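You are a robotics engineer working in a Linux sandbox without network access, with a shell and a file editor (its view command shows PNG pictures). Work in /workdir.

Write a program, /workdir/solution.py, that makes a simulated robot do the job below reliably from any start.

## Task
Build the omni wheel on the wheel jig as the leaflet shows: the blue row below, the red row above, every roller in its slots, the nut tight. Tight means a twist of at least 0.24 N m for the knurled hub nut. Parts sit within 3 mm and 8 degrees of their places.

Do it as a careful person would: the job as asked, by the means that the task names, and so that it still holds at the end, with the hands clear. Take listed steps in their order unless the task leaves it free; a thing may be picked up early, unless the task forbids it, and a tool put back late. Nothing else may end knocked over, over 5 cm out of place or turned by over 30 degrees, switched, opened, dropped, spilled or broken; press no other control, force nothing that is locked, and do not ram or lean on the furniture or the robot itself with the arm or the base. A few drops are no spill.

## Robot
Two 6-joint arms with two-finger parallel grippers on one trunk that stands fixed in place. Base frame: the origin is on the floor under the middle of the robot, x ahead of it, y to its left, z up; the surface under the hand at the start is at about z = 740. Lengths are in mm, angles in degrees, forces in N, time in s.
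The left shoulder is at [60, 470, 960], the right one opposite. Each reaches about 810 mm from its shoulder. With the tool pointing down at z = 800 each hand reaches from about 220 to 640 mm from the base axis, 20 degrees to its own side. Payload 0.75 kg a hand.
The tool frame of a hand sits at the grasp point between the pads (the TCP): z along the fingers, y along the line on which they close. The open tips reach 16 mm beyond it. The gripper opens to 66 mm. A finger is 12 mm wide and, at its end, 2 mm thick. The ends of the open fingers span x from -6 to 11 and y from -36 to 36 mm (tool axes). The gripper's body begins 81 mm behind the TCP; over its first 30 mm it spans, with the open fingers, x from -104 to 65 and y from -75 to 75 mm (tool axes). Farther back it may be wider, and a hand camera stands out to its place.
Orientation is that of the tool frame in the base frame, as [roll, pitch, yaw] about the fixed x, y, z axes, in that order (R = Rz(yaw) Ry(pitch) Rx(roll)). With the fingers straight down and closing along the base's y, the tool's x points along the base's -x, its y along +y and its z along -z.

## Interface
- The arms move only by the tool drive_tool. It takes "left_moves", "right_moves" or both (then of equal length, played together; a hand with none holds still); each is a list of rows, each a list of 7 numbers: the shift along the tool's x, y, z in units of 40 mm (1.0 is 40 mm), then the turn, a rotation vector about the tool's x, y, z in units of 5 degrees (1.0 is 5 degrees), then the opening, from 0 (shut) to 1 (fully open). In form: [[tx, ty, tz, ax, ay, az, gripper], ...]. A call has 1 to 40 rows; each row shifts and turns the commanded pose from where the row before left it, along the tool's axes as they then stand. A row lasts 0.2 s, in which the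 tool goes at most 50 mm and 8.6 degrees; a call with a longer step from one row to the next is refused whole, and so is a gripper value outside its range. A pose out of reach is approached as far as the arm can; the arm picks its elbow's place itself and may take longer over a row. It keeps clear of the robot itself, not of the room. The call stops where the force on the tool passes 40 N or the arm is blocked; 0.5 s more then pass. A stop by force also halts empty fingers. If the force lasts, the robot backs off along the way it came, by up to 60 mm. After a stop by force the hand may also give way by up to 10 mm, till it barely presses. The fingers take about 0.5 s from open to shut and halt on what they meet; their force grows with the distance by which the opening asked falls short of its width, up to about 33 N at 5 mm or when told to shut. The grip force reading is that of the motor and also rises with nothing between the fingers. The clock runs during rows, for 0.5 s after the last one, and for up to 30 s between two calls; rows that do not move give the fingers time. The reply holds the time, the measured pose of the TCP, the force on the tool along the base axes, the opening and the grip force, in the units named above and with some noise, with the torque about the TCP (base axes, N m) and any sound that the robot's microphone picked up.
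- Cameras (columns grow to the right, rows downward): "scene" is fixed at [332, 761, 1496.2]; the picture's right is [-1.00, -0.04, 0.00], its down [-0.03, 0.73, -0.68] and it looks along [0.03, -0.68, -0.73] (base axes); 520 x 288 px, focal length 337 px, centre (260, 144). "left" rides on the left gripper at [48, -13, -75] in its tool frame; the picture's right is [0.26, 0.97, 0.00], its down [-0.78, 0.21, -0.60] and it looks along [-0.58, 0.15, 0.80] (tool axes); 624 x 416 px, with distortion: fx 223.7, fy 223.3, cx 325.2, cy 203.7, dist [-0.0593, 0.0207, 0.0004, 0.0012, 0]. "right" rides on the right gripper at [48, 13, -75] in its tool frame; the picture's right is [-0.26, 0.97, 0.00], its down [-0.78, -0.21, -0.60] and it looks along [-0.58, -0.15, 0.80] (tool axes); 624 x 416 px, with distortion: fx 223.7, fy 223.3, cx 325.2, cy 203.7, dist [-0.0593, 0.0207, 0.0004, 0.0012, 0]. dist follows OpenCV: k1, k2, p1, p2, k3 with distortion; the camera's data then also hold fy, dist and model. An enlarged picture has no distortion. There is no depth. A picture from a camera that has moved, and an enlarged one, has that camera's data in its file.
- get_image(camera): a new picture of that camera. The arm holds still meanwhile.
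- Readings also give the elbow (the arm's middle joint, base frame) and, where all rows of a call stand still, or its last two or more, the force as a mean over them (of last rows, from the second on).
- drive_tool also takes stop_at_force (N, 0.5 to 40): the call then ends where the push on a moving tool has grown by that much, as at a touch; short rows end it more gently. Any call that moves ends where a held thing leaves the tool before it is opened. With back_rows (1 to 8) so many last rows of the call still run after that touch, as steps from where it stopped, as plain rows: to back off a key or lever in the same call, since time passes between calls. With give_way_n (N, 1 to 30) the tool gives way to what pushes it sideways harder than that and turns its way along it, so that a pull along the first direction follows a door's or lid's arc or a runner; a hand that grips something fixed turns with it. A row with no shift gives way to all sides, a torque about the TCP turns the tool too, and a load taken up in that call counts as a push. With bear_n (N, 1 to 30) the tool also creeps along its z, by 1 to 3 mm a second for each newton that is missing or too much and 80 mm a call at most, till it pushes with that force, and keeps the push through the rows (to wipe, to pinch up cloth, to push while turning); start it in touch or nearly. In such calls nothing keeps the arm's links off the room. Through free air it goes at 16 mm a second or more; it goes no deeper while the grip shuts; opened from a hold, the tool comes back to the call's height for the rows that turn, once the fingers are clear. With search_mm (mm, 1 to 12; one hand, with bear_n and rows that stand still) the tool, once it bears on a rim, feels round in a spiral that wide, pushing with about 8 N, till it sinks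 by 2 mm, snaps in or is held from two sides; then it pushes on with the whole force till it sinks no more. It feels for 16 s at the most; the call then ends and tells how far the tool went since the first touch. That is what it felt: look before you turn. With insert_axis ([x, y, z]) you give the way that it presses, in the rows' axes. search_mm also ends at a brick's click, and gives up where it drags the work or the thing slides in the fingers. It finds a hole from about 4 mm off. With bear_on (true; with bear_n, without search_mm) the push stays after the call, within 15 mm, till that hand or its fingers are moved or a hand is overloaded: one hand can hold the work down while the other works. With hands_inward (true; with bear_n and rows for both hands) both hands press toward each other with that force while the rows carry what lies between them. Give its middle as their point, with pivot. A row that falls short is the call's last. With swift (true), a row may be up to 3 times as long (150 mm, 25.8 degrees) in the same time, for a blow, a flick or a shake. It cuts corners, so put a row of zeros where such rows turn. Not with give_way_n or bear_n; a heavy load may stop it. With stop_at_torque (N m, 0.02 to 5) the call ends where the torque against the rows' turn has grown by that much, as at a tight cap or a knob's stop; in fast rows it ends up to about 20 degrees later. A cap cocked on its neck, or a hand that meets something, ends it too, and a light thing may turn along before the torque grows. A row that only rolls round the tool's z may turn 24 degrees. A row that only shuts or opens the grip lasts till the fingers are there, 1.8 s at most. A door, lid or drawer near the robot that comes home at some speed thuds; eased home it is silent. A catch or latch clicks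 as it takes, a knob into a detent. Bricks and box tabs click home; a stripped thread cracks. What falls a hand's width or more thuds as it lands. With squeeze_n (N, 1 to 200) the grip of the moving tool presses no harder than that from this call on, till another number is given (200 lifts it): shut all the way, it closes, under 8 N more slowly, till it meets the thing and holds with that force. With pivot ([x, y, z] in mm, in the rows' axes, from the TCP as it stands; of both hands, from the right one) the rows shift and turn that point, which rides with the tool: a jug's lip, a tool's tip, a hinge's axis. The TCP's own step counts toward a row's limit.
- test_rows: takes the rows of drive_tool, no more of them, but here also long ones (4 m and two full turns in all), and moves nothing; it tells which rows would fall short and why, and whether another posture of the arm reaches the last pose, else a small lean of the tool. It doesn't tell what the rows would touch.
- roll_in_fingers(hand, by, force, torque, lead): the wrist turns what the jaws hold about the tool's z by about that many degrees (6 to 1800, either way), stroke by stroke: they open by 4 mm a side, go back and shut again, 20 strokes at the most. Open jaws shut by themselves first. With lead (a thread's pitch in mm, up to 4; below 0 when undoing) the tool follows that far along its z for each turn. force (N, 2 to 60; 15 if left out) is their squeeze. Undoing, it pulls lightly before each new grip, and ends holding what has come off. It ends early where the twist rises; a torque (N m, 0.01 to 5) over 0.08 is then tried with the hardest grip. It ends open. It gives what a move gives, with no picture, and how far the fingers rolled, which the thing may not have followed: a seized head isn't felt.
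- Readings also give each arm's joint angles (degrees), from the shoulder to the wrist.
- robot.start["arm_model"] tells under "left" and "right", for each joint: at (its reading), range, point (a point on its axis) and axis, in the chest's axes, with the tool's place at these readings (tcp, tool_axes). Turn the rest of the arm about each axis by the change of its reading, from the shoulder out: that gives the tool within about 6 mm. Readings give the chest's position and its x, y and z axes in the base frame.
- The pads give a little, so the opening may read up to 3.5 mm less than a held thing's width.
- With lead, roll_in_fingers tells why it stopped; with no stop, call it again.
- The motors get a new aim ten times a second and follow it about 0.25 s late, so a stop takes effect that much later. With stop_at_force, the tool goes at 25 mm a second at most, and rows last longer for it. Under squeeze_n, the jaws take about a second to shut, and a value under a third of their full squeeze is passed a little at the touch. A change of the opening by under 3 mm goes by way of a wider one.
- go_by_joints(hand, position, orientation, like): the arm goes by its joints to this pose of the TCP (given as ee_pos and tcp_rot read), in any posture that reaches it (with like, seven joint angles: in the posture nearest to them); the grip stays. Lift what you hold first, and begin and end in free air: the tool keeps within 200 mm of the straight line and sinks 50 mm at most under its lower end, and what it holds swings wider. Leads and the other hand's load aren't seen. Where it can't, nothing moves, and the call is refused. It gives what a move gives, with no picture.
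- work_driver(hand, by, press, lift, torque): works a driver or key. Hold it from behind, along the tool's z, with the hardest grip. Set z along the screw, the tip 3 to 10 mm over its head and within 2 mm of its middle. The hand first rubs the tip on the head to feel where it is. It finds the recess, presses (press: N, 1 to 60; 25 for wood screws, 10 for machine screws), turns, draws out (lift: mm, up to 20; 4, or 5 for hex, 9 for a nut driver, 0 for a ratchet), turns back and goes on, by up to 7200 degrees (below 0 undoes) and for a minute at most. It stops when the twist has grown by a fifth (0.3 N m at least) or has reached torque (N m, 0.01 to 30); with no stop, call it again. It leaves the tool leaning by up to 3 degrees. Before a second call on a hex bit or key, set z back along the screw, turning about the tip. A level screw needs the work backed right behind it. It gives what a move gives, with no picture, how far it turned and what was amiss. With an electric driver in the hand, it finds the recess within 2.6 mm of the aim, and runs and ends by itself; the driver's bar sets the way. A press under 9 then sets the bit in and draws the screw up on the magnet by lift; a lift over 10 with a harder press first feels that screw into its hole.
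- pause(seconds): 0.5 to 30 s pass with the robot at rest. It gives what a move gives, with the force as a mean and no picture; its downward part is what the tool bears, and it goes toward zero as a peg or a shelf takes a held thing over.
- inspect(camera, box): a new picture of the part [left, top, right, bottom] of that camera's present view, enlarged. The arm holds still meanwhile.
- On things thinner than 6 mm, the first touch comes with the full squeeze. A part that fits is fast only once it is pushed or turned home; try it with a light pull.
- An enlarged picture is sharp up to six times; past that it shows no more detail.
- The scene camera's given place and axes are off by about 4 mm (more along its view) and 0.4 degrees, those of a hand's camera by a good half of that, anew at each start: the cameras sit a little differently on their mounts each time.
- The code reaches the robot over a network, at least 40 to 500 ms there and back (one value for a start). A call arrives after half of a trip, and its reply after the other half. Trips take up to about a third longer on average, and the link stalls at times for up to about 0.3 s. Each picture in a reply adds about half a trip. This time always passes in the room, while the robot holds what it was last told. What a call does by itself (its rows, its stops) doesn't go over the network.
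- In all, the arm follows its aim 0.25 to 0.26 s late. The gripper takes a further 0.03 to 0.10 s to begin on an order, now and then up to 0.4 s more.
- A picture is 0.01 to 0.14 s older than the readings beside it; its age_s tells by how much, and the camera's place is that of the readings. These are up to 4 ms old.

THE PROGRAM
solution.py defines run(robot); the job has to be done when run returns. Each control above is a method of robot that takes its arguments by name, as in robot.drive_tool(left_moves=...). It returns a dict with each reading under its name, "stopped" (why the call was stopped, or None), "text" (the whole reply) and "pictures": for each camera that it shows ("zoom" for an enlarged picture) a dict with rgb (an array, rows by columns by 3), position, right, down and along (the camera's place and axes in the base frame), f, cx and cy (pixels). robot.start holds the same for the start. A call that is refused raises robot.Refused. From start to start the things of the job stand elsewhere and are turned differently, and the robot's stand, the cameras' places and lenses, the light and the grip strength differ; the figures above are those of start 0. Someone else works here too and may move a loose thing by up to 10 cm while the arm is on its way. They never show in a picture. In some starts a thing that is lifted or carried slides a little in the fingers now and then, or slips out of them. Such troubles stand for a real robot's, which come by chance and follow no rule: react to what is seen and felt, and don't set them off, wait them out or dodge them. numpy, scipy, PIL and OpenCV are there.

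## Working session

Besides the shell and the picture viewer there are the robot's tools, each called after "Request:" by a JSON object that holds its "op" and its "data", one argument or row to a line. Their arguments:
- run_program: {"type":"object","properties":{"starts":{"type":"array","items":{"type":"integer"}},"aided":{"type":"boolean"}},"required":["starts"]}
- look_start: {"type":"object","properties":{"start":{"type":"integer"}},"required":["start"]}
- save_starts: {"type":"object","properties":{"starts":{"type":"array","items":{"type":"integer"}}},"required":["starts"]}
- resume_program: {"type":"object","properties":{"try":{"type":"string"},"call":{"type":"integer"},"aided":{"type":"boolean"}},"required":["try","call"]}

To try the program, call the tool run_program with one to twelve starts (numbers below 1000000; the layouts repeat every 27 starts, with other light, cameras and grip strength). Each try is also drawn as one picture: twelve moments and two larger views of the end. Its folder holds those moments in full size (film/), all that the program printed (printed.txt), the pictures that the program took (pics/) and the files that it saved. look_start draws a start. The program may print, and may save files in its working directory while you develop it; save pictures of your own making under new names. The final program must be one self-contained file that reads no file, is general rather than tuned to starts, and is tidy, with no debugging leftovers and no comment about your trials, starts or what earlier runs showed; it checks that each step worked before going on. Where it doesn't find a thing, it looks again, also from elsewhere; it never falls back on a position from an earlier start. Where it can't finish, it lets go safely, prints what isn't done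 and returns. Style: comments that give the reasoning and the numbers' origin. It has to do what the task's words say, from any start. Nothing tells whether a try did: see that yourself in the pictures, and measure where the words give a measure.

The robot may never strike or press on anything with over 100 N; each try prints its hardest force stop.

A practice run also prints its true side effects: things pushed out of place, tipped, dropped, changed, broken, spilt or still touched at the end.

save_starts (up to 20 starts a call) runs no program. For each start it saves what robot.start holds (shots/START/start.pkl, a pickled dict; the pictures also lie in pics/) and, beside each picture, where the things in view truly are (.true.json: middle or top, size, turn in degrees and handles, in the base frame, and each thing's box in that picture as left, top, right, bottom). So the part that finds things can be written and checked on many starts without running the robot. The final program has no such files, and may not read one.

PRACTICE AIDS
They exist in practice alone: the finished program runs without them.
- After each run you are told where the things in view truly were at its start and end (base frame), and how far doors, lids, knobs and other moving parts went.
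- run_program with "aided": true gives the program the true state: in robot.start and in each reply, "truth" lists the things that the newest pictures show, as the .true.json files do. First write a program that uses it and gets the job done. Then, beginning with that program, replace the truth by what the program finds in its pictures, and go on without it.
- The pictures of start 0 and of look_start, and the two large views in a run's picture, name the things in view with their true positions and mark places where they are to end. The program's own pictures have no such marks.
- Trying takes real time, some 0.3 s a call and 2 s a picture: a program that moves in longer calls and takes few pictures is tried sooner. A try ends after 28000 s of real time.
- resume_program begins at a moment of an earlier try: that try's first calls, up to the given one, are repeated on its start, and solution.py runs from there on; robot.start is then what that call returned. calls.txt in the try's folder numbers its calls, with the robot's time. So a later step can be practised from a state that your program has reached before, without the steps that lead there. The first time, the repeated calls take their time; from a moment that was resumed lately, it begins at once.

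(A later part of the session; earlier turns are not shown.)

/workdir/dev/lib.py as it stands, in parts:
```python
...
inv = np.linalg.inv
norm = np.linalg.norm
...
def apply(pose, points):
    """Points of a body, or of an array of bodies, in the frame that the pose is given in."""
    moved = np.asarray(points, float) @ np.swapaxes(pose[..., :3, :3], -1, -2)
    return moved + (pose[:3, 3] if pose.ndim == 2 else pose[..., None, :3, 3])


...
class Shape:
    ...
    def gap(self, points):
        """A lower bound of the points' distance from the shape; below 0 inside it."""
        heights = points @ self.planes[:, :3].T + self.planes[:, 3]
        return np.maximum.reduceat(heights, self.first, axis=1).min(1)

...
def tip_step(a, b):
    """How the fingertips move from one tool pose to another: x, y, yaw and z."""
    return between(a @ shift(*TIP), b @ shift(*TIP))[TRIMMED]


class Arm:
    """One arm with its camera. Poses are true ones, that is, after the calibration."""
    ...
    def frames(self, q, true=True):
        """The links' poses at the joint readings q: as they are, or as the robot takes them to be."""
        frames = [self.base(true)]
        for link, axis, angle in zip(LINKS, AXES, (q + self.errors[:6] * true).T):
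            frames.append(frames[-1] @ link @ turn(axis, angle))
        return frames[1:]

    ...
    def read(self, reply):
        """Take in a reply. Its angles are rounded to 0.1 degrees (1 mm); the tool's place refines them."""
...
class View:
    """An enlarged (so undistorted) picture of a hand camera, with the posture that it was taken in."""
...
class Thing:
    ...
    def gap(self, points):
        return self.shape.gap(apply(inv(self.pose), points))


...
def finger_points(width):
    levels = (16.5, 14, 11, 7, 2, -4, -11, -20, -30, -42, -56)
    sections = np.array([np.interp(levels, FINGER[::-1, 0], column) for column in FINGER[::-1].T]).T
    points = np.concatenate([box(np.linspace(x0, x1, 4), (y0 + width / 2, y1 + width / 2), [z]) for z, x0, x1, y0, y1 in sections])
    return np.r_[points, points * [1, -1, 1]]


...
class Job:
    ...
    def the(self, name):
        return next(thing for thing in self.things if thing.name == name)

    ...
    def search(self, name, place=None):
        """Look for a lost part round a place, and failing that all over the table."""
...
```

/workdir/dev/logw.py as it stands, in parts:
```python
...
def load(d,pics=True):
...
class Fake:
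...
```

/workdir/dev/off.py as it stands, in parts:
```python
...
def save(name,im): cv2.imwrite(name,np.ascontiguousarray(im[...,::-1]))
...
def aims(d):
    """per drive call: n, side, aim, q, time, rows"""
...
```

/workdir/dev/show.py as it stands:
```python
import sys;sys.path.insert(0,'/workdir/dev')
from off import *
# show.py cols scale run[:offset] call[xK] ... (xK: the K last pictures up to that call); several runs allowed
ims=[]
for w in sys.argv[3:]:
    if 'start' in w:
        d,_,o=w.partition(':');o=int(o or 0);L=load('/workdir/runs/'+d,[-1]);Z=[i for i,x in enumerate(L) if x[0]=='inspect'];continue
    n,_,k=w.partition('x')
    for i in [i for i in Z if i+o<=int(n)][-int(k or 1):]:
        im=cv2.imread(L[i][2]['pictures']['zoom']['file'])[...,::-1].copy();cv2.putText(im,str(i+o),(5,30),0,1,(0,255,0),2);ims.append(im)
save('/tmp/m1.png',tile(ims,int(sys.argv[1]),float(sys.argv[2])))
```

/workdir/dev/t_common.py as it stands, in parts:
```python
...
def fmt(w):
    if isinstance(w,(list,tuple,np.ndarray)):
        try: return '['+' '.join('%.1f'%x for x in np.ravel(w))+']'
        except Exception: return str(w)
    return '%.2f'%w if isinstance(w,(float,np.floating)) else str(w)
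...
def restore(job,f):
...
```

View /tmp/m1.png

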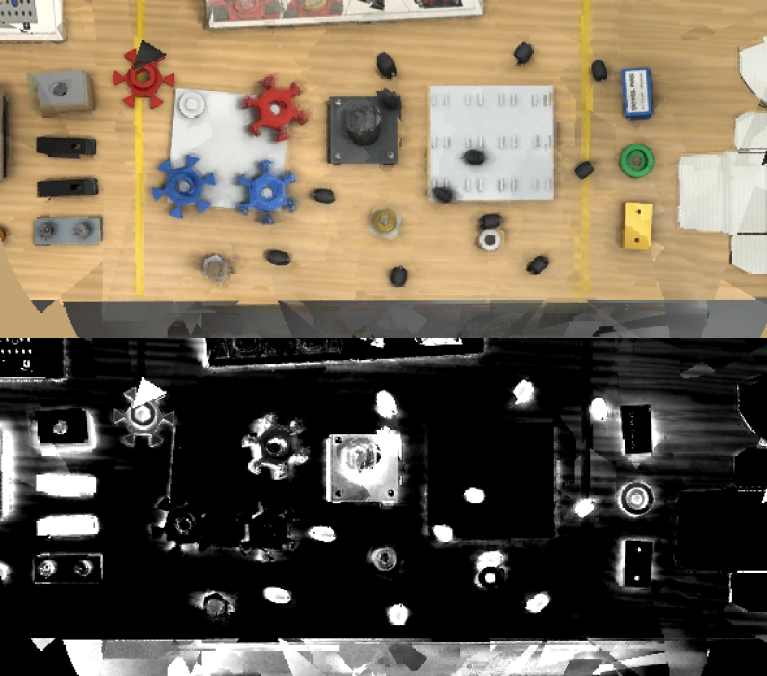

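```bash
cd /workdir && n=$(grep -n TROUBLE runs/023_start0/notes.txt | head -1 | cut -d: -f1); sed -n "$((n-24)),$((n+22))p" runs/023_start0/notes.txt; grep -h "examined\|sits\|releasing" runs/023_start0/notes.txt | uniq | head -50 | tail -42
```

```text
   sits blue disc [-0.6 -0.3 0.4] 0.57
   sits blue disc [-0.6 -0.3 0.4] 0.57
#### STATE 2 call 240 wall 293 cpu 31 mem 385
== plan 240 roller [300.0 93.7 750.8] left 4.84 34.60 True [0.7 25.0]
saw 243 roller [-0.0 -0.1 0.3 0.1 0.1 -0.2] 0.59
saw 245 roller [0.0 -0.0 0.3 -0.0 -0.1 0.1] 0.57
  at 22.10 [1.1 -1.7 -0.2 1.4] [-0.6 -0.2] 1.35
  at 14.10 [-0.1 0.3 0.2 2.1] [0.0 0.2] 2.20
  at 6 [-1.4 2.7 -0.1 -1.7] [0.7 0.6] 0.82
  at 2.50 [-0.3 -0.6 -0.1 -0.2] [-0.1 0.3] 0.87
  at 0 [-0.5 -0.3 -0.1 1.1] [-0.0 0.3] 1.69
closing [-0.5 -0.3 -0.1 1.1] 1.69
closed [-0.2 0.2 0.2 0.7] 33.60 17.30
in hand 255 [0.7 0.2 -0.5 -0.3 -0.0 -1.2] [72.4] [3.3 0.2 13.7] 33.60
goal cost 4.84 0
in hand 259 [-0.0 -0.1 0.1 -0.7 0.0 -0.4] [28.1 8.1] [3.3 0.1 13.9] 33.60
saw 260 blue disc [0.2 -0.0 -0.2 -0.3 0.3 0.1] 0.48
  at 11 [0.5 1.3 0.2 0.4] [0.3 -1.3] 1.08
  at 7 [0.5 0.0 -0.1 -1.8] [0.3 -1.3] -0.52
  at 4 [0.9 -0.2 -0.1 -0.8] [0.2 -1.1] -1.42
  at 2.00 [-0.8 -1.4 0.2 0.6] [-0.1 -0.6] -1.31
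  at 0.00 [-0.8 -0.5 -0.4 1.8] [0.2 -0.9] -0.72
releasing [-2.5 0.4 -0.1 -8.0] [1.0 -1.0] -1.41
examined 287 roller [512.8 10.6 781.9] 0.24 3
TROUBLE 287 the roller is not in its seat [493.1 30.0 899.2]
examined 315 roller [510.1 84.7 786.2] 0.24 3
examined 327 roller [732.9 156.2 751.5] 0.08 3
examined 337 roller [732.6 128.3 752.3] -0.04 3
examined 347 roller [382.3 43.1 751.5] 0.08 3
examined 358 roller [730.3 -28.5 751.9] 0.00 3
examined 469 roller [354.6 535.0 752.3] 0.12 3
== plan 469 roller [446.6 106.8 751.1] left 8.39 34.60 True [35.0 25.8]
saw 473 roller [-0.2 0.5 0.3 -0.0 0.3 0.3] 0.63
saw 475 roller [-0.2 -0.0 0.4 -0.0 0.1 0.1] 0.59
  at 21.47 [1.6 -1.1 -0.1 1.5] [-0.1 0.0] 0.42
  at 13.47 [-0.4 0.0 0.0 1.2] [0.3 0.5] 0.81
  at 6 [-1.2 -0.0 -0.1 0.2] [0.2 0.6] 0.84
  at 2.50 [0.2 -0.2 -0.2 0.9] [0.1 -0.0] 1.19
  at 0 [-1.1 -0.1 -0.0 -0.4] [0.1 0.5] 0.82
closing [-0.3 -0.4 -0.3 -0.8] 0.50
closed [-0.1 -0.5 -0.0 -1.1] 33.60 16.90
in hand 486 [0.4 0.1 -0.2 -0.8 0.0 -1.8] [62.8] [2.9 0.1 12.2] 33.60
goal cost 6.28 0
in hand 491 [0.0 0.0 0.1 0.5 -0.0 0.1] [67.7] [2.9 0.2 12.2] 33.60
saw 492 blue disc [-0.5 0.7 -0.0 -0.0 -0.1 1.2] 0.24
  at 11 [-1.4 1.1 -0.3 -3.1] [0.1 0.3] 0.34
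  at 7 [0.1 -0.5 -0.2 -0.6] [-0.1 0.2] -1.42
examined 287 roller [512.8 10.6 781.9] 0.24 3
examined 315 roller [510.1 84.7 786.2] 0.24 3
examined 327 roller [732.9 156.2 751.5] 0.08 3
examined 337 roller [732.6 128.3 752.3] -0.04 3
examined 347 roller [382.3 43.1 751.5] 0.08 3
examined 358 roller [730.3 -28.5 751.9] 0.00 3
examined 469 roller [354.6 535.0 752.3] 0.12 3
releasing [-0.4 0.7 -0.2 0.7] [0.0 0.1] 0.67
examined 510 roller [512.1 10.3 786.3] 0.38 3
   sits roller [-0.7 0.2 0.6] 1.58
releasing [0.4 0.1 -0.0 1.1] [0.8 -0.7] 1.96
examined 547 roller [544.6 30.8 786.0] 0.45 3
   sits roller [0.2 0.2 0.3] 1.33
releasing [-0.2 -0.5 0.0 0.3] [-1.0 -0.7] 0.50
examined 591 roller [544.6 69.3 785.9] 0.57 3
   sits roller [-0.4 -0.2 0.3] 2.15
releasing [0.0 -0.1 -0.0 0.6] [-0.0 0.1] 1.22
releasing [-0.1 0.7 -0.1 -2.8] [0.3 -0.8] 1.11
examined 665 roller [508.8 87.8 785.9] 0.41 3
   sits roller [0.1 -0.1 0.6] 1.95
releasing [0.1 0.4 0.0 0.1] [-0.4 -0.8] 0.24
examined 707 roller [477.1 67.5 786.2] 0.43 3
   sits roller [-0.8 0.2 1.0] 2.21
releasing [2.5 -0.8 -0.1 -3.9] [-0.4 -1.1] 0.44
examined 758 roller [478.1 27.8 786.4] 0.47 3
   sits roller [0.6 -0.1 1.1] 1.47
releasing [1.0 -1.5 0.5 19.9] [-0.3 -0.6] 7.41
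examined 802 blue cover [511.8 49.5 794.4] 0.12 3
examined 831 blue cover [511.6 48.9 816.1] 0.71 3
   sits blue cover [-0.8 -0.3 20.5] 4.51
releasing [0.2 -2.3 0.0 20.3] [0.1 -0.6] 6.25
examined 881 blue cover [511.1 49.5 794.0] 0.14 3
examined 910 blue cover [511.4 49.2 816.7] 0.69 3
   sits blue cover [-0.8 0.4 20.7] 3.97
releasing [0.7 -2.3 -0.1 19.6] [-0.3 -0.8] 7.13
examined 954 blue cover [511.2 49.7 794.5] 0.16 3
examined 984 blue cover [511.4 49.3 816.3] 0.74 3
   sits blue cover [-1.1 -0.4 20.5] 4.58
releasing [1.5 -1.7 0.1 18.0] [-0.2 -0.1] 5.72
examined 1045 blue cover [510.9 49.3 816.2] 0.70 3
   sits blue cover [-1.0 -0.3 20.5] 4.58
releasing [1.1 -2.4 -0.2 18.7] [0.0 -0.6] 6.96
```

```bash
cd /workdir && cat > dev/aq.py <<'E'
import sys;sys.path.insert(0,'/workdir/dev')
from off import *
D=aims('/workdir/runs/'+sys.argv[1]);a,b=map(int,sys.argv[2:4]);D=[d for d in D if a<=d[0]<=b];A=Arm(None,D[0][1]);ref=D[-1][3];T=A.frames(ref)[-1]
for i,s,aim,q,t,n,J,r in D: print(i,n,'%.1f'%t,'aim',(aim-ref).round(2),'q',(q-ref).round(2),fmt(tip_step(T,A.frames(q)[-1])))
E
OMP_NUM_THREADS=1 python3 dev/aq.py 023_start0 258 277
```

```text
258 5 463.4 aim [ 0.24 -2.85 -0.63 -0.29  1.52 -1.37] q [ 0.31 -2.45  0.02 -0.1   1.64 -1.2 ] [2.1 0.3 0.6 26.1]
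261 3 464.9 aim [ 0.24 -2.14 -0.64 -0.59  0.84 -0.51] q [ 0.32 -1.8   0.05 -0.19  1.05 -0.7 ] [2.6 0.5 0.5 19.3]
262 2 465.8 aim [ 0.25 -1.66 -0.64 -1.1   0.45  0.03] q [ 0.28 -0.9  -0.52 -0.41  0.88 -0.2 ] [2.6 -0.7 0.2 13.1]
263 1 466.6 aim [ 0.24 -1.5  -0.65 -1.2   0.43 -0.07] q [ 0.31 -0.5  -0.91 -0.5   0.99 -0.2 ] [3.0 -0.9 0.2 11.1]
264 1 467.3 aim [ 0.24 -1.51 -0.64 -1.26  0.61 -0.26] q [ 0.3  -0.48 -0.72 -0.5   0.87 -0.6 ] [2.5 -0.6 0.6 9.8]
265 1 468.1 aim [ 0.25 -1.47 -0.63 -1.37  0.65 -0.  ] q [ 0.27 -0.49 -0.69 -1.08  0.9  -0.4 ] [1.3 -2.1 0.5 10.5]
266 1 468.9 aim [ 0.25 -1.29 -0.62 -0.96  0.5   0.13] q [ 0.27 -0.46 -0.68 -0.78  1.    0.1 ] [1.3 -1.2 -0.1 9.7]
267 1 469.6 aim [ 0.24 -1.17 -0.63 -0.77  0.3  -0.17] q [ 0.29 -0.43 -0.7  -0.78  1.01  0.1 ] [1.4 -1.1 -0.0 9.4]
268 1 470.4 aim [ 0.25 -1.06 -0.64 -0.64  0.13 -0.44] q [ 0.31 -0.36 -0.69 -0.27  0.78 -0.4 ] [2.9 0.1 0.4 8.1]
269 1 471.1 aim [ 0.24 -1.01 -0.64 -0.96  0.15 -0.28] q [ 0.29 -0.27 -0.72 -0.28  0.77 -0.7 ] [2.6 0.1 0.6 7.3]
270 1 471.9 aim [ 0.25 -0.99 -0.62 -1.25  0.13  0.11] q [ 0.31 -0.28 -0.71 -0.77  0.17 -0.1 ] [4.2 -1.8 0.5 8.5]
271 1 472.6 aim [ 0.24 -0.99 -0.63 -1.19  0.64  0.03] q [ 0.27 -0.04 -1.01 -0.79  1.01 -0.1 ] [1.5 -1.4 0.1 7.0]
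272 1 473.4 aim [ 0.24 -0.98 -0.64 -0.94  0.6  -0.21] q [ 0.29 -0.01 -1.05 -0.87  1.05  0.  ] [1.5 -1.5 0.1 7.0]
273 1 474.2 aim [ 0.25 -0.99 -0.62 -0.68  0.56 -0.5 ] q [ 0.26 -0.01 -0.98 -0.78  0.92 -0.6 ] [1.6 -1.5 0.6 6.6]
274 1 475.0 aim [ 0.24 -0.98 -0.64 -0.44  0.55 -0.32] q [ 0.18  0.01 -0.64 -0.77  0.54 -0.5 ] [0.9 -1.6 0.6 4.5]
275 1 475.7 aim [ 0.24 -0.99 -0.63 -0.1   0.41 -0.1 ] q [ 0.07  0.04  0.   -0.68  0.08  0.3 ] [-0.7 -0.9 -0.0 0.5]
276 1 476.5 aim [ 0.24 -0.98 -0.64  0.27 -0.11 -0.29] q [-0.03  0.02  0.01 -0.08 -0.   -0.3 ] [-0.4 -0.3 0.3 -0.2]
277 1 477.4 aim [ 0.24 -0.98 -0.64  0.27 -0.11 -0.29] q [0. 0. 0. 0. 0. 0.] [0.0 0.0 0.0 0.0]
```

```bash
cd /workdir && cat >> dev/off.py <<'E'
def state(run,n):
    """job at the last state dump before call n, and the log"""
    f=[f for f in sorted(glob.glob(f'/workdir/runs/{run}/state*.pkl')) if int(f[-8:-4])<=n][-1];job=Job(Fake(None));restore(job,f);return job,load('/workdir/runs/'+run,[-1])
def viewat(job,L,i):
    n,kw,r=L[i];a=job.arms[kw['camera']=='right'];a.read(next(x[2] for x in L[i::-1] if 'left_ee_pos' in x[2]));p=dict(r['pictures']['zoom']);p['rgb']=cv2.imread(p['file'])[...,::-1].copy();return View(a,p)
def viewsin(job,L,a,b): return [viewat(job,L,i) for i in range(a,b+1) if L[i][0]=='inspect']
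E
cat > /tmp/q.py <<'E'
import sys;sys.path.insert(0,'/workdir/dev')
from off import *
job,L=state('023_start0',260);a=job.arms[0]
for i in (258,261,262,263,268,274,277):
    a.read(L[i][2]);F=finger_points(a.width+1);P=apply(a.pose,F)
    o=[]
    for n in('hub','blue disc'):
        g=job.the(n).gap(P);o+=[g.min().round(1),F[g.argmin()]]
    R=apply(a.pose,[3.3,0,13.9]);print(i,*o,apply(inv(job.the('blue disc').pose),R),L[i][2]['left_wrist_force'],L[i][2]['left_ft_torque'])
print((inv(job.the('blue disc').pose)@a.pose).round(2))
E
OMP_NUM_THREADS=1 python3 /tmp/q.py; rm -f /tmp/m1.png; OMP_NUM_THREADS=1 python3 dev/show.py 3 .5 023_start0 260x3 287x3
```

```text
258 11.7 [ 18.05 -19.67 -11.  ] 19.7 [  8.  -18.8  16.5] [37.87  0.43 34.45] [-7.0, 7.5, 2.2] [0.12, 0.16, -0.07]
261 8.1 [ 21.34 -20.44 -20.  ] 12.8 [  8.  -18.8  16.5] [37.67  0.87 27.66] [-6.1, 4.7, 2.0] [0.18, 0.1, -0.12]
262 7.0 [ 25.  -21.3 -30. ] 6.7 [  8.  -18.8  16.5] [38.91  0.83 21.49] [-12.2, 9.6, 0.8] [-0.03, -0.22, 0.09]
263 6.5 [ 25.  -21.3 -30. ] 4.7 [  8.  -18.8  16.5] [39.13  1.18 19.48] [-13.6, 9.3, 1.8] [-0.01, -0.19, 0.03]
268 7.1 [ 25.  -21.3 -30. ] 1.8 [  8.  -18.8  16.5] [38.07  1.03 16.49] [-5.8, 4.0, 2.2] [0.02, 0.2, -0.06]
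274 7.5 [ 25.   21.3 -30. ] -1.7 [ 8.  18.8 16.5] [39.76 -0.99 12.89] [9.1, -7.3, 2.0] [0.12, 0.19, -0.09]
277 10.0 [ 25.    24.55 -30.  ] -4.2 [ 8.   22.05 16.5 ] [38.21 -1.92  8.51] [-9.5, 6.5, 1.4] [-0.07, 0.03, 0.01]
[[-0.87  0.04  0.49 34.3 ]
 [ 0.04  1.   -0.01 -1.91]
 [-0.49  0.01 -0.87 22.25]
 [ 0.    0.    0.    1.  ]]
```

View /tmp/m1.png

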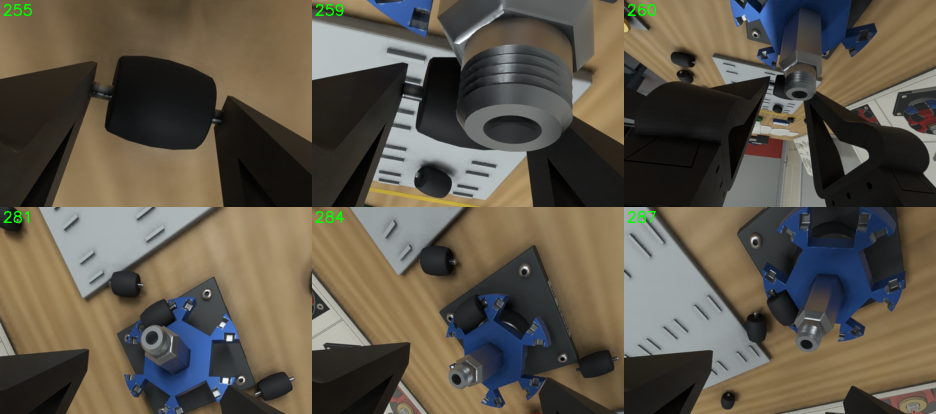

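```bash
cd /workdir && cat > /tmp/q.py <<'E'
import sys;sys.path.insert(0,'/workdir/dev')
from off import *
R=[]
for s in (0,1,3,5,8,9):
    D=aims(f'/workdir/runs/023_start{s}')
    for a,b in zip(D,D[1:]):
        if b[0]==a[0]+1 and a[1]==b[1] and abs(b[2][2]-a[2][2])<.06 and b[5]<=4 and np.abs(b[2]-a[2]).max()>.02:
            dq=b[3]-a[3];da=b[2]-a[2];e=b[6][:3]@(dq-da);R.append([*b[3],*dq,*da,norm(e[:2]),e[2],b[5]])
R=np.array(R);np.save('/tmp/R.npy',R)
for c,bins in((2,[26,30,34,38,42,46,50,60,70,90,130]),(4,[15,25,35,45,55,70,90,120])):
  for lo,hi in zip(bins,bins[1:]):
    m=(R[:,c]>=lo)&(R[:,c]<hi)
    if m.any(): print(c,lo,m.sum(),'d elbow rms %.2f max %.2f'%(R[m,8].std(),np.abs(R[m,8]).max()),'base %.2f'%R[m,6].std(),'xy',np.percentile(R[m,18],[50,90,99]),'z',np.percentile(R[m,19],[1,10,50,90,99]))
E
OMP_NUM_THREADS=1 python3 /tmp/q.py; cat runs/023_start{0,1,3,5,8,9}/notes.txt | grep "^releasing" | tr -d '[]' | awk '{printf "%s,%s,%s ",$2,$3,$5}' | fold -w 200
```

```text
2 30 8 d elbow rms 0.73 max 1.30 base 0.02 xy [0.79 1.45 1.55] z [-4.52 -4.33  0.74  2.02  2.46]
2 34 17 d elbow rms 0.34 max 0.90 base 0.01 xy [0.83 1.62 2.23] z [-2.25 -2.03 -0.41  2.21  3.23]
2 38 88 d elbow rms 0.35 max 1.43 base 0.04 xy [0.73 1.79 3.31] z [-3.76 -1.85  0.11  2.85  7.87]
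2 42 123 d elbow rms 0.28 max 1.17 base 0.03 xy [0.79 1.74 2.93] z [-3.55 -1.91  0.27  2.23  6.76]
2 46 334 d elbow rms 0.22 max 1.28 base 0.03 xy [0.8  1.61 2.56] z [-3.64 -1.76  0.07  2.44  5.31]
2 50 744 d elbow rms 0.17 max 0.84 base 0.03 xy [0.78 1.68 2.52] z [-3.48 -1.66  0.09  2.25  5.42]
2 60 470 d elbow rms 0.11 max 0.67 base 0.03 xy [0.87 1.78 2.61] z [-3.33 -1.56  0.08  1.97  5.34]
2 70 368 d elbow rms 0.07 max 0.35 base 0.03 xy [0.75 1.66 2.59] z [-2.53 -1.35 -0.01  1.2   2.64]
2 90 235 d elbow rms 0.06 max 0.36 base 0.04 xy [0.81 1.65 2.44] z [-2.16 -1.06 -0.06  1.07  2.  ]
4 15 7 d elbow rms 0.19 max 0.49 base 0.01 xy [1.25 1.88 2.1 ] z [-2.96 -2.37 -0.46  1.7   3.35]
4 25 72 d elbow rms 0.15 max 0.64 base 0.03 xy [0.81 1.45 2.15] z [-2.99 -1.66  0.28  1.78  3.95]
4 35 409 d elbow rms 0.10 max 0.52 base 0.03 xy [0.85 1.85 2.7 ] z [-2.69 -1.25  0.02  1.93  5.07]
4 45 563 d elbow rms 0.15 max 1.43 base 0.03 xy [0.8  1.71 2.58] z [-2.99 -1.46  0.05  1.91  3.9 ]
4 55 1107 d elbow rms 0.20 max 1.30 base 0.03 xy [0.78 1.71 2.67] z [-3.6  -1.7   0.02  1.97  5.55]
4 70 229 d elbow rms 0.21 max 1.19 base 0.03 xy [0.71 1.44 2.76] z [-3.16 -1.58  0.12  2.2   4.43]
-0.3,-0.6,0.6 0.5,-0.2,0.5 0.8,0.3,0.2 -2.5,0.4,-8.0 -0.4,0.7,0.7 0.4,0.1,1.1 -0.2,-0.5,0.3 0.0,-0.1,0.6 -0.1,0.7,-2.8 0.1,0.4,0.1 2.5,-0.8,-3.9 1.0,-1.5,19.9 0.2,-2.3,20.3 0.7,-2.3,19.6 1.5,-1.7,18.0
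 1.1,-2.4,18.7 0.6,-0.3,20.7 0.7,-0.5,19.9 0.6,-2.1,19.8 0.5,-2.2,20.0 1.3,-2.1,19.1 1.0,-2.7,19.0 1.6,-2.3,18.4 0.3,0.3,-0.4 -0.3,0.4,1.4 0.6,-0.5,0.1 0.1,0.5,0.5 0.8,-0.1,1.1 0.2,-0.6,-0.6 -0.3,-0.3
,-0.5 -0.0,0.1,-0.6 -0.3,0.1,-1.1 0.0,-0.7,0.3 -0.2,-0.6,-1.0 0.8,-0.1,-0.9 0.4,-0.8,1.1 0.6,-0.1,0.3 -0.8,0.1,0.2 0.2,-0.4,-1.6 0.4,0.3,-0.2 0.1,-0.2,-0.5 0.1,-0.4,0.8 -0.4,0.5,0.4 -0.2,-0.2,0.6 0.2,
-0.7,-0.9 -0.3,-0.4,-0.7 0.5,0.2,0.5 1.2,-0.7,2.7 1.1,-0.0,1.3 0.6,-0.3,0.5 0.3,-0.7,0.4 -0.4,0.1,0.8 -0.6,-0.2,0.6 -0.5,-0.3,0.4 0.1,-0.0,-0.2 0.1,-0.1,-1.4 -0.3,-0.4,-1.3 0.4,0.1,-2.6 -0.6,0.4,-3.2 
0.2,-1.2,0.6 -0.2,-0.5,0.4 -0.7,0.4,0.2 -0.2,-0.2,-1.0 0.1,0.4,-0.1 0.5,0.2,-0.3 0.3,-0.1,0.3 0.0,-0.3,0.8 0.2,-0.7,1.0 1.0,-1.3,4.7 0.1,-0.6,0.6 0.2,-0.3,0.8 0.4,0.0,-0.6 0.1,0.4,1.2 1.0,2.1,6.2 0.3,
-0.2,-0.0 -0.3,0.5,0.6 -0.6,-0.2,-1.1 -0.0,0.4,-0.1 -0.2,-0.2,1.4 -0.2,-0.7,-1.6 0.2,0.3,-1.7 0.1,-0.2,0.6 -0.3,0.7,0.6 -0.0,0.5,-1.5 -0.4,0.4,-0.5 0.5,0.3,-2.9 0.1,0.1,-2.4 0.3,-0.1,1.2 -0.1,-0.1,0.1
 0.7,0.2,0.5 0.9,0.3,1.4 0.3,-0.9,0.4 0.5,0.4,1.3 0.5,-0.3,1.2 0.8,-1.1,1.1 -0.3,-1.0,1.0 0.1,0.3,-0.9 -0.1,-0.0,-0.3 -0.3,-0.2,1.1 0.1,0.1,0.6 0.2,0.1,0.4 0.4,0.4,-0.2 0.5,-0.7,0.3 -0.7,0.5,0.8 -0.3,
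-0.1,0.7 0.4,1.3,-2.0 0.3,0.4,1.0 -0.6,0.3,-2.4 0.2,-0.3,1.0 0.4,0.3,0.9 -0.3,-0.5,-0.8 -0.0,-0.6,1.0 -0.8,0.1,-2.4 0.1,-0.0,0.4 0.1,-0.4,1.2 2.3,0.1,6.5 0.7,-0.3,0.3 0.9,-0.1,1.4 -0.2,-0.3,0.9 0.9,0.
0,0.8 0.1,0.3,1.3 -0.5,-0.1,0.2 0.8,-1.3,4.0 -0.3,0.4,0.1 0.1,0.5,-1.1 -0.5,0.6,-1.2 0.1,0.1,-0.1 0.7,-0.1,-0.0 0.2,0.5,-0.1 -0.5,-0.0,-1.3 -0.7,-0.2,0.7 -0.7,0.4,-0.2 0.6,-0.1,1.4 -0.4,-0.5,-2.2 -0.3
,0.2,-0.2 -0.3,0.0,1.5 0.3,0.7,1.0 0.9,1.3,-3.4 0.3,0.2,-1.1 1.5,-2.0,6.5 0.3,-0.9,-0.0 -0.4,-0.1,1.1 0.4,-0.2,1.5 
```

```bash
cd /workdir && for s in 3 5 8 9; do echo "--- $s"; grep -v "^  at\|^closing\|^goal\|STATE\|^closed" runs/023_start$s/notes.txt | uniq | grep -B4 -A7 TROUBLE | cut -c1-120; done
```

```text
--- 3
releasing [0.3 -0.7 -0.0 0.4] [-0.1 2.8] 1.29
== plan 186 hub [363.5 -135.9 776.0] left 3.88 22 True [30.0 29.9]
saw 193 hub [0.2 0.5 -0.0 -0.4 -0.4 0.2] 0.62
saw 195 hub [3.0 1.2 -0.0 -0.3 -0.1 0.5] 0.21
TROUBLE 195 the hub is not where it was [357.6 -128.3 839.6]
examined 226 hub [363.4 -136.0 776.1] 0.60 3
found hub [363.4 -136.0 776.1] 0.60
== plan 226 hub [363.4 -136.0 776.1] left 3.91 22 True [30.0 29.9]
saw 232 hub [0.1 0.4 -0.0 -0.5 -0.2 -0.0] 0.62
saw 234 hub [-0.7 0.4 -0.2 0.1 0.4 1.3] 0.48
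in hand 245 [1.1 -0.1 0.7 -0.7 0.2 0.6] [58.5] [-21.6 -0.1 52.5] 21.70
in hand 249 [0.4 -0.6 -0.2 0.8 0.2 -0.4] [54.8] [-21.2 -0.7 52.2] 21.70
--
in hand 1023 [0.0 -0.1 0.0 0.3 -0.1 0.1] [48.2] [6.7 -0.2 24.1] 37.00
releasing [1.0 -1.3 0.4 4.7] [-0.9 0.1] 4.83
examined 1047 red cover [516.0 42.6 824.9] 0.72 3
   sits red cover [-0.4 0.1 3.9] 4.51
TROUBLE 1047 the red cover is not in its seat [500.5 79.3 926.6]
examined 1080 red cover [516.2 42.6 824.6] 0.78 3
found red cover [516.2 42.6 824.6] 0.78
   sits red cover [-0.4 0.0 3.9] 4.52
== plan 1080 red cover [516.2 42.6 824.6] left 1.82 38 True [24.4 23.4]
saw 1083 red cover [-0.1 -0.0 0.3 0.1 0.0 -0.0] 0.69
saw 1085 red cover [-0.2 0.2 0.1 -0.3 -0.0 -0.1] 0.64
in hand 1093 [-0.3 -0.1 -0.0 0.2 0.0 0.0] [60.4] [-5.5 -0.1 23.3] 36.70
--- 5
   sits roller [1.2 -0.0 0.9] 1.81
== plan 558 roller [349.1 -198.8 750.9] right 4.62 34.60 True [0.3 19.9]
saw 561 roller [0.0 0.1 0.4 0.0 0.1 -0.6] 0.62
saw 563 roller [-1.0 -2.0 0.0 0.0 0.0 0.0] 0.02
TROUBLE 563 the roller is not where it was [350.9 -193.7 797.4]
examined 592 roller [279.9 -142.6 751.3] 0.58 3
found roller [279.9 -142.6 751.3] 0.58
== plan 592 roller [403.1 -98.5 751.3] right 4.62 34.60 True [0.4 19.9]
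saw 596 roller [-0.2 0.1 0.4 0.0 0.0 -0.8] 0.62
saw 598 roller [0.4 0.1 0.4 0.0 0.2 -0.2] 0.56
in hand 608 [0.7 0.4 0.4 -0.1 0.0 -0.1] [68.4] [2.9 0.4 13.6] 33.80
in hand 612 [0.1 0.0 -0.1 -0.1 0.0 -0.1] [63.2] [3.0 0.5 13.5] 33.80
--
   sits roller [-0.7 -0.2 0.7] 1.92
== plan 1023 roller [526.7 -117.8 751.2] right 13.46 22.20 True [13.8 20.7]
saw 1026 roller [0.1 0.1 0.1 0.1 0.0 0.1] 0.47
saw 1028 roller [0.3 -2.4 0.1 0.0 -0.0 0.1] 0.15
TROUBLE 1028 the roller is not where it was [524.2 -116.8 798.6]
examined 1058 roller [526.6 -117.9 751.8] 0.44 3
found roller [526.6 -117.9 751.8] 0.44
== plan 1058 roller [526.6 -117.9 751.8] right 13.40 22.20 True [11.2 20.2]
saw 1061 roller [0.1 -0.2 -0.0 -0.2 -0.1 -0.1] 0.48
saw 1063 roller [0.1 -0.0 0.2 -0.4 -0.1 -0.4] 0.28
in hand 1073 [0.7 0.3 0.3 0.0 3.2 0.4] [36.9 10.3] [3.3 0.3 12.2] 20.20
in hand 1077 [0.2 0.1 -0.4 -0.0 -0.0 -0.1] [43.9] [3.5 0.4 11.8] 20.20
--- 8
   sits roller [0.7 0.7 1.0] 2.54
== plan 957 roller [591.5 -271.7 750.9] right 16.94 34.60 False [5.2 0.3]
saw 962 roller [-0.3 -0.5 0.4 0.2 -0.2 -0.7] 0.58
saw 964 roller [-3.2 -1.4 0.0 -0.0 0.0 0.1] 0.01
TROUBLE 964 the roller is not where it was [589.7 -266.0 796.1]
examined 993 roller [520.7 -274.3 751.7] 0.64 3
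found roller [520.7 -274.3 751.7] 0.64
== plan 993 roller [520.7 -274.3 751.7] right 28.45 22.20 False [1.4 0.3]
saw 996 roller [0.0 0.1 0.2 -0.4 0.0 0.2] 0.56
saw 998 roller [-0.0 -0.1 0.2 -0.0 -0.0 0.4] 0.56
in hand 1017 [-0.1 0.1 -0.8 0.0 -0.2 0.0] [48.9] [3.7 0.1 8.9] 20.50
in hand 1021 [0.0 -0.0 -0.1 0.0 -0.1 0.5] [53.8] [3.7 0.1 8.9] 20.50
--
in hand 1095 [0.0 -0.1 -0.1 0.1 0.0 0.0] [61.3] [6.5 0.6 23.3] 36.70
releasing [2.3 0.1 -0.3 6.5] [-0.5 -0.4] 5.44
examined 1122 red cover [568.0 92.2 824.5] 0.64 3
   sits red cover [-0.2 -0.9 3.3] 4.58
TROUBLE 1122 the red cover is not in its seat [548.9 128.2 923.4]
examined 1153 red cover [567.8 92.2 824.9] 0.72 3
found red cover [567.8 92.2 824.9] 0.72
   sits red cover [-0.2 -0.9 3.7] 5.07
== plan 1153 red cover [567.8 92.2 824.9] left 1.68 38 True [22.3 17.3]
saw 1156 red cover [0.0 0.5 0.0 -0.2 -0.1 -0.1] 0.74
saw 1158 red cover [-0.3 0.4 -0.1 0.0 0.0 -0.0] 0.64
in hand 1167 [-0.6 0.6 0.1 -0.1 0.2 -0.4] [54.4] [6.9 0.6 23.9] 37.30
--- 9
== plan 523 blue cover [439.0 399.7 753.9] left 0.57 38 True [7.4 15.1]
saw 526 blue cover [-0.1 0.1 0.0 -0.1 0.0 0.1] 0.71
saw 528 blue cover [0.0 -0.2 0.2 -0.1 -0.1 -0.0] 0.67
in hand 536 [0.1 -0.2 0.1 0.0 -0.2 -0.1] [62.3] [6.3 -0.2 24.1] 36.70
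TROUBLE 537 stopped in row 11 (left hand): the held thing left the tool; the commanded pose is now the measured one [484
examined 565 blue cover [455.3 381.8 755.0] 0.75 3
found blue cover [455.3 381.8 755.0] 0.75
== plan 565 blue cover [455.3 381.8 755.0] left 0.55 38 True [6.1 15.1]
saw 569 blue cover [0.1 0.3 0.0 0.1 0.1 -0.0] 0.68
saw 571 blue cover [-0.2 -0.2 -0.0 -0.1 -0.1 0.0] 0.64
in hand 582 [0.3 -0.1 0.1 0.2 0.1 -0.1] [64.0] [7.8 -0.1 24.9] 36.60
in hand 587 [0.1 -0.1 0.1 -0.7 -0.1 -2.5] [62.2] [7.9 -0.3 24.9] 36.40
--
in hand 1008 [0.0 -0.0 0.1 0.2 -0.1 -0.0] [58.7] [8.8 -0.2 23.0] 36.90
releasing [1.5 -2.0 0.1 6.5] [-1.0 -0.4] 4.79
examined 1036 red cover [510.0 50.6 824.8] 0.71 3
   sits red cover [-0.0 0.7 3.8] 5.03
TROUBLE 1036 the red cover is not in its seat [493.4 87.6 929.9]
examined 1066 red cover [510.1 50.7 825.0] 0.72 3
found red cover [510.1 50.7 825.0] 0.72
   sits red cover [0.1 0.6 3.9] 5.06
== plan 1066 red cover [510.1 50.7 825.0] left 1.14 38 True [19.7 17.6]
saw 1069 red cover [-0.1 -0.2 0.1 0.2 0.0 -0.1] 0.72
saw 1071 red cover [0.2 0.1 -0.1 -0.3 -0.2 0.0] 0.57
in hand 1083 [0.2 -0.2 0.4 -0.4 -0.6 -0.3] [63.3] [-1.6 -0.2 22.7] 36.70
```

```bash
cd /workdir && cat > dev/stats.py <<'E'
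import sys,glob,re,numpy as np,collections
np.set_printoptions(precision=2,suppress=True,linewidth=200)
S=collections.defaultdict(list);E=collections.defaultdict(list);H=collections.defaultdict(list);W=collections.defaultdict(list)
for run in sys.argv[1:]:
  for f in glob.glob(f'/workdir/runs/{run}*/notes.txt'):
    last=None
    for l in open(f):
        if l==last: continue
        last=l;v=[float(x) for x in re.findall(r'-?\d+\.?\d*',l)];n=re.search('roller|hub|blue disc|red disc|blue cover|red cover|washer|nut',l);n=n and n.group()
        if l.startswith('== plan'): cur=n
        if l.startswith('   sits') and abs(v[2])<6: S[n].append([np.hypot(v[0],v[1]),v[2],v[3]])
        if l.startswith('examined'): E[n].append(v[4])
        if l.startswith('saw'): W[n].append(v[-1])
        if l.startswith('in hand'): H[cur].append(max(v[7:-4])/100)
for n in S:
    a=np.array(S[n]);p=lambda x,q:np.percentile(x,q)
    print(n,len(a),'xy',p(a[:,0],[50,100]),'z',p(a[:,1],[0,50,100]),'tilt',p(a[:,2],[50,100]),'exam',p(E[n],[0,10,50]),'saw',p(W[n],[0,10,50]),'hand',p(H[n],[0,10,50]))
E
python3 dev/stats.py 023_start{1,3,5,8,9}; for s in 1 3 5 8 9; do echo $s $(grep "turn" runs/023_start$s/notes.txt | wc -l) $(grep "== stroke" runs/023_start$s/notes.txt) $(grep "turn" runs/023_start$s/notes.txt | tail -1); grep "sits nut" runs/023_start$s/notes.txt | tail -1; done; grep turn runs/023_start5/notes.txt | tail -62 | tr -d '[]' | awk '{printf "%s:%d ",$2,$3}'
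```

```text
hub 10 xy [0.5  2.75] z [0.2 0.7 1.6] tilt [0.61 3.77] exam [0.5  0.51 0.59] saw [0.21 0.48 0.62] hand [0.34 0.4  0.52]
blue disc 5 xy [0.32 0.86] z [0.  0.1 0.4] tilt [0.19 0.65] exam [0.61 0.61 0.63] saw [0.39 0.47 0.57] hand [0.47 0.48 0.54]
roller 60 xy [0.62 1.8 ] z [0.  0.7 2.1] tilt [2.04 6.03] exam [0.29 0.43 0.5 ] saw [0.01 0.43 0.57] hand [0.23 0.44 0.63]
blue cover 5 xy [0.28 0.71] z [0.1 0.4 0.4] tilt [0.34 0.67] exam [0.62 0.64 0.68] saw [0.64 0.67 0.71] hand [0.6  0.61 0.62]
red disc 5 xy [0.32 0.45] z [0.1 0.2 0.3] tilt [0.32 0.52] exam [0.59 0.6  0.67] saw [0.36 0.43 0.56] hand [0.46 0.5  0.59]
red cover 11 xy [0.41 0.92] z [0.2 3.3 3.9] tilt [4.51 5.07] exam [0.64 0.66 0.72] saw [0.57 0.59 0.66] hand [0.47 0.5  0.6 ]
washer 5 xy [0.22 1.02] z [-0.1  0.1  0.2] tilt [1.41 2.24] exam [0.79 0.8  0.84] saw [0.75 0.75 0.79] hand [0.62 0.63 0.69]
nut 10 xy [0.41 0.85] z [-0.3   0.15  1.  ] tilt [1.67 3.36] exam [0.64 0.64 0.73] saw [0.5  0.55 0.64] hand [0.4  0.44 0.57]
1 37 == stroke 1150 left 4.25 240 0.26 turn 185 [43.2 39.7 38.8] [0.3 1.6 2.4 -2.3] 31.80 32.80
   sits nut [-0.1 -0.2 0.2] 1.28
3 40 == stroke 1204 left 11.04 105 30.00 turn 65 [41.3 43.3 46.4] [-0.8 0.9 2.3 -1.0] 32.00 30.60
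   sits nut [0.5 0.4 0.8] 1.27
5 62 == stroke 1282 right 10.13 120 30.00 turn 59 [13.3] [2.0 0.1 0.0 0.2] 32.60 24.20
   sits nut [0.5 -0.4 0.5] 2.24
8 43 == stroke 1310 left 11.50 105 33.00 turn 60 [40.3 37.3 33.0] [-0.3 -0.6 1.7 0.9] 32.10 33.30
   sits nut [0.5 0.1 -0.3] 1.47
9 37 == stroke 1189 left 10.32 120 30.00 turn 90 [43.8 36.6 35.7] [-0.1 0.1 1.8 1.0] 31.90 33.00
   sits nut [-0.2 0.1 1.0] 2.16
60:-6 120:-3 60:3 120:-5 60:-6 120:0 60:-5 120:-5 60:-8 120:-6 60:3 120:-3 60:-11 120:-14 60:-7 120:-8 60:-1 120:1 60:-8 120:-5 60:-3 120:-5 60:12 120:-3 15:1 30:1 45:-6 60:-10 75:-2 90:-10 105:-11 120:-4 15:-5 30:5 45:13 60:27 65:40 70:32 75:26 80:13 85:1 13:31 18:23 23:12 28:-2 33:15 21:11 26:3 31:6 36:35 41:37 46:27 51:17 56:2 61:-1 29:-3 34:16 39:32 44:23 49:25 54:10 59:13 
```

```bash
cd /workdir && for s in 1 3 5 8 9; do echo "--- $s"; grep "sits roller" runs/023_start$s/notes.txt | uniq | tr -d '[]' | awk '{printf "(%s %s %s|%s) ",$3,$4,$5,$6}'; echo; sed -n '/== plan.*red cover/,/== plan.*washer/p' runs/023_start$s/notes.txt | sed -n '/goal cost/,/releasing/p' | grep "  at" | tr -d '[]' | awk '$2<20{printf "%d:(%s %s %s z%s p%.0f) ",$2,$3,$4,$5,$6,$9} $2==0{print ""}'; grep "sits hub" runs/023_start$s/notes.txt | uniq; done; rm -f /tmp/m1.png; OMP_NUM_THREADS=1 python3 dev/show.py 3 .6 023_start3 1047x3 023_start9 1036x3
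```

```text
--- 1
(0.5 -0.1 0.9|2.37) (1.2 0.2 0.5|3.93) (0.8 0.1 0.3|2.49) (0.8 -0.3 0.7|2.38) (0.6 -0.5 0.6|1.60) (0.7 -0.3 0.5|2.41) (-0.4 -0.1 0.5|1.37) (-0.5 -0.1 0.5|2.89) (-0.7 -0.1 -0.0|2.57) (0.2 0.3 0.6|1.91) (-1.0 -0.1 0.8|2.16) (0.6 0.1 0.7|2.63) 
18:(-0.9 0.4 0.2 z-0.9 p1) 13:(-0.1 0.3 -0.2 z0.2 p1) 9:(0.7 -0.3 -0.2 z1.0 p1) 4:(-0.3 0.4 -0.1 z0.4 p2) 0:(0.5 0.2 0.0 z0.5 p2) 
   sits hub [-0.4 0.0 0.5] 0.64
   sits hub [0.6 2.1 0.5] 3.35
--- 3
(-0.1 0.2 0.4|1.83) (-1.0 -0.1 0.9|2.21) (0.8 0.1 0.8|2.15) (-1.0 0.3 0.8|1.75) (-0.6 0.1 0.8|2.06) (-1.0 -0.4 0.5|1.83) (-0.3 -0.2 0.6|2.27) (-0.9 -0.2 0.8|2.04) (0.7 -0.1 0.5|2.73) (-0.2 0.5 0.8|2.04) (-0.6 0.7 2.1|2.62) (-0.7 0.2 0.4|2.03) 
18:(0.2 0.5 -0.0 z-0.1 p1) 13:(-0.5 1.0 -0.1 z-1.5 p-0) 9:(-0.1 0.6 -0.0 z1.4 p1) 4:(0.2 -0.5 0.3 z2.6 p1) 0:(1.0 -1.5 0.5 z5.5 p3) 
18:(0.6 -0.9 -0.2 z2.6 p1) 13:(-0.5 0.7 -0.1 z0.2 p1) 9:(0.1 -0.9 -0.2 z2.4 p2) 4:(-1.1 -0.0 -0.2 z0.9 p2) 0:(-0.2 -0.7 0.1 z4.0 p3) 
   sits hub [-0.1 -0.3 0.7] 0.58
   sits hub [-0.0 -0.6 0.2] 1.48
--- 5
(0.2 0.2 0.6|1.61) (1.2 -0.0 0.9|1.81) (0.2 0.1 1.4|1.06) (0.5 0.1 0.7|1.65) (-0.5 0.4 0.4|1.61) (-0.7 0.0 0.3|1.36) (0.6 0.5 0.8|2.95) (0.4 -0.0 0.7|0.45) (-0.8 0.0 0.7|0.86) (-0.7 -0.2 0.7|1.92) (0.3 0.1 0.4|0.41) (-0.2 0.2 0.5|1.16) 
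18:(-0.7 1.1 -0.1 z-1.1 p0) 13:(-1.5 1.0 -0.0 z-1.7 p-1) 9:(0.8 -1.2 -0.1 z5.2 p0) 4:(1.4 -0.9 -0.2 z5.6 p2) 0:(0.7 0.2 -0.0 z0.5 p2) 
   sits hub [0.6 0.3 0.7] 0.37
   sits hub [-0.0 -0.3 0.7] 1.66
--- 8
(1.7 -0.6 0.9|1.89) (0.9 1.0 0.5|2.52) (-0.3 0.4 1.3|0.99) (-0.1 0.5 0.2|1.55) (0.5 -0.2 0.5|1.75) (0.8 0.4 0.9|2.15) (0.5 0.0 0.6|2.79) (-0.9 -0.3 0.8|2.19) (-0.4 0.2 0.6|1.74) (0.1 0.0 0.6|2.23) (0.7 0.7 1.0|2.54) (0.6 0.5 0.8|0.73) 
18:(1.1 0.4 0.5 z0.2 p1) 13:(-0.8 1.1 -0.0 z-1.5 p0) 9:(-0.6 1.0 -0.1 z2.7 p2) 4:(0.6 -0.1 0.0 z2.9 p1) 0:(2.4 -0.6 0.2 z7.1 p4) 
18:(-1.9 0.7 -0.3 z-2.2 p1) 13:(1.2 -0.8 0.2 z0.9 p-1) 9:(2.3 -1.2 0.2 z3.7 p1) 4:(1.1 -0.4 0.0 z-0.3 p1) 0:(0.5 0.0 -0.2 z1.6 p2) 
   sits hub [0.1 0.2 0.7] 0.57
   sits hub [0.9 2.6 1.6] 3.77
--- 9
(0.3 0.1 0.6|1.28) (-0.9 0.1 0.7|2.26) (-0.3 -0.2 1.3|1.88) (-0.7 -0.3 0.7|1.46) (0.5 0.3 0.5|1.95) (-0.0 0.3 0.5|2.29) (-0.1 -0.1 0.9|2.18) (-0.0 -0.1 0.3|3.60) (0.2 0.1 0.9|2.52) (1.0 0.2 0.9|2.56) (-0.3 0.1 0.9|6.03) (-0.0 0.5 1.1|1.82) 
18:(-0.6 1.3 0.0 z-2.1 p0) 13:(0.5 0.4 0.1 z-0.9 p-0) 9:(0.5 -0.2 0.1 z1.8 p0) 4:(0.2 -0.9 0.1 z2.5 p1) 0:(1.1 -1.6 0.2 z6.7 p3) 
18:(0.6 -0.3 -0.2 z0.1 p1) 13:(0.4 0.2 -0.2 z0.6 p1) 9:(-0.1 0.2 -0.2 z0.5 p1) 4:(-0.2 -0.4 -0.1 z1.9 p2) 0:(0.8 -1.4 -0.2 z5.1 p3) 
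   sits hub [0.1 0.3 0.8] 0.51
   sits hub [0.1 0.8 0.8] 0.53
```

View /tmp/m1.png

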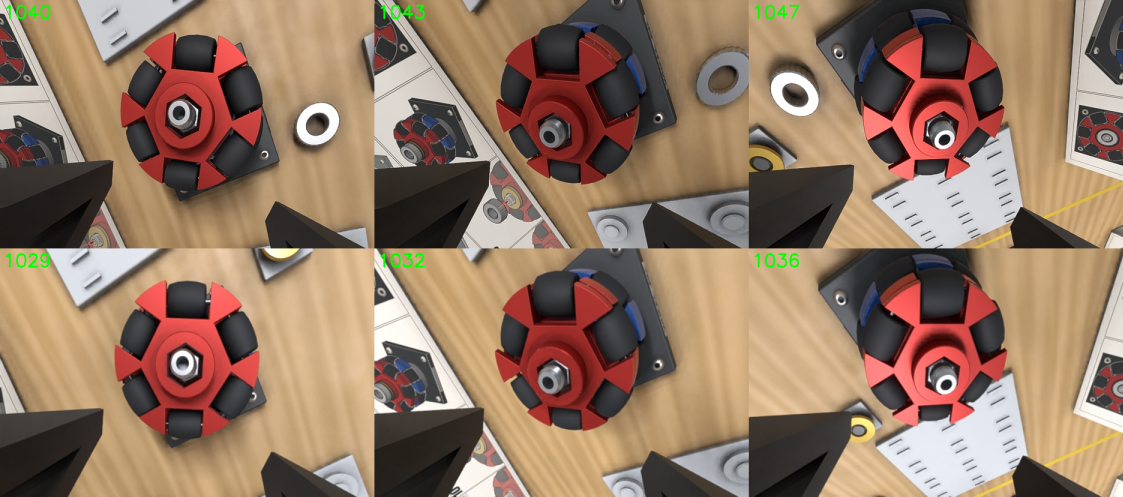

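```bash
cd /workdir && grep STATE runs/023_start5/notes.txt | awk '{printf "%s:%s/%s ",$5,$9,$11}'; rm -f /tmp/m1.png; OMP_NUM_THREADS=1 python3 dev/show.py 4 .45 023_start2 250x3 023_start0 305x5; grep -n "inspect" runs/023_start0/calls.txt | awk -F: '$1>285 && $1<316' | cut -c1-60;  grep -n "inspect" runs/023_start2/calls.txt | awk -F: '$1>248 && $1<281' | cut -c1-60
```

```text
335:71/920 367:75/920 422:76/920 470:77/920 508:79/920 558:80/920 631:90/920 667:91/920 704:93/920 742:94/920 803:96/920 855:97/920 892:98/920 935:100/920 984:102/920 1023:104/920 1100:112/920 1142:113/920 1200:115/920 1245:116/920 1282:118/920 1463:120/920 287:287 500.0 s inspect
294:294 510.5 s inspect
297:297 515.5 s inspect
300:300 523.2 s inspect
303:303 530.0 s inspect
306:306 535.0 s inspect
309:309 548.0 s inspect
312:312 552.4 s inspect
315:315 560.3 s inspect
250:250 469.3 s inspect
258:258 485.8 s inspect
261:261 491.4 s inspect
264:264 499.5 s inspect
267:267 504.6 s inspect
270:270 512.0 s inspect
273:273 518.1 s inspect
276:276 524.0 s inspect
279:279 529.5 s inspect
```

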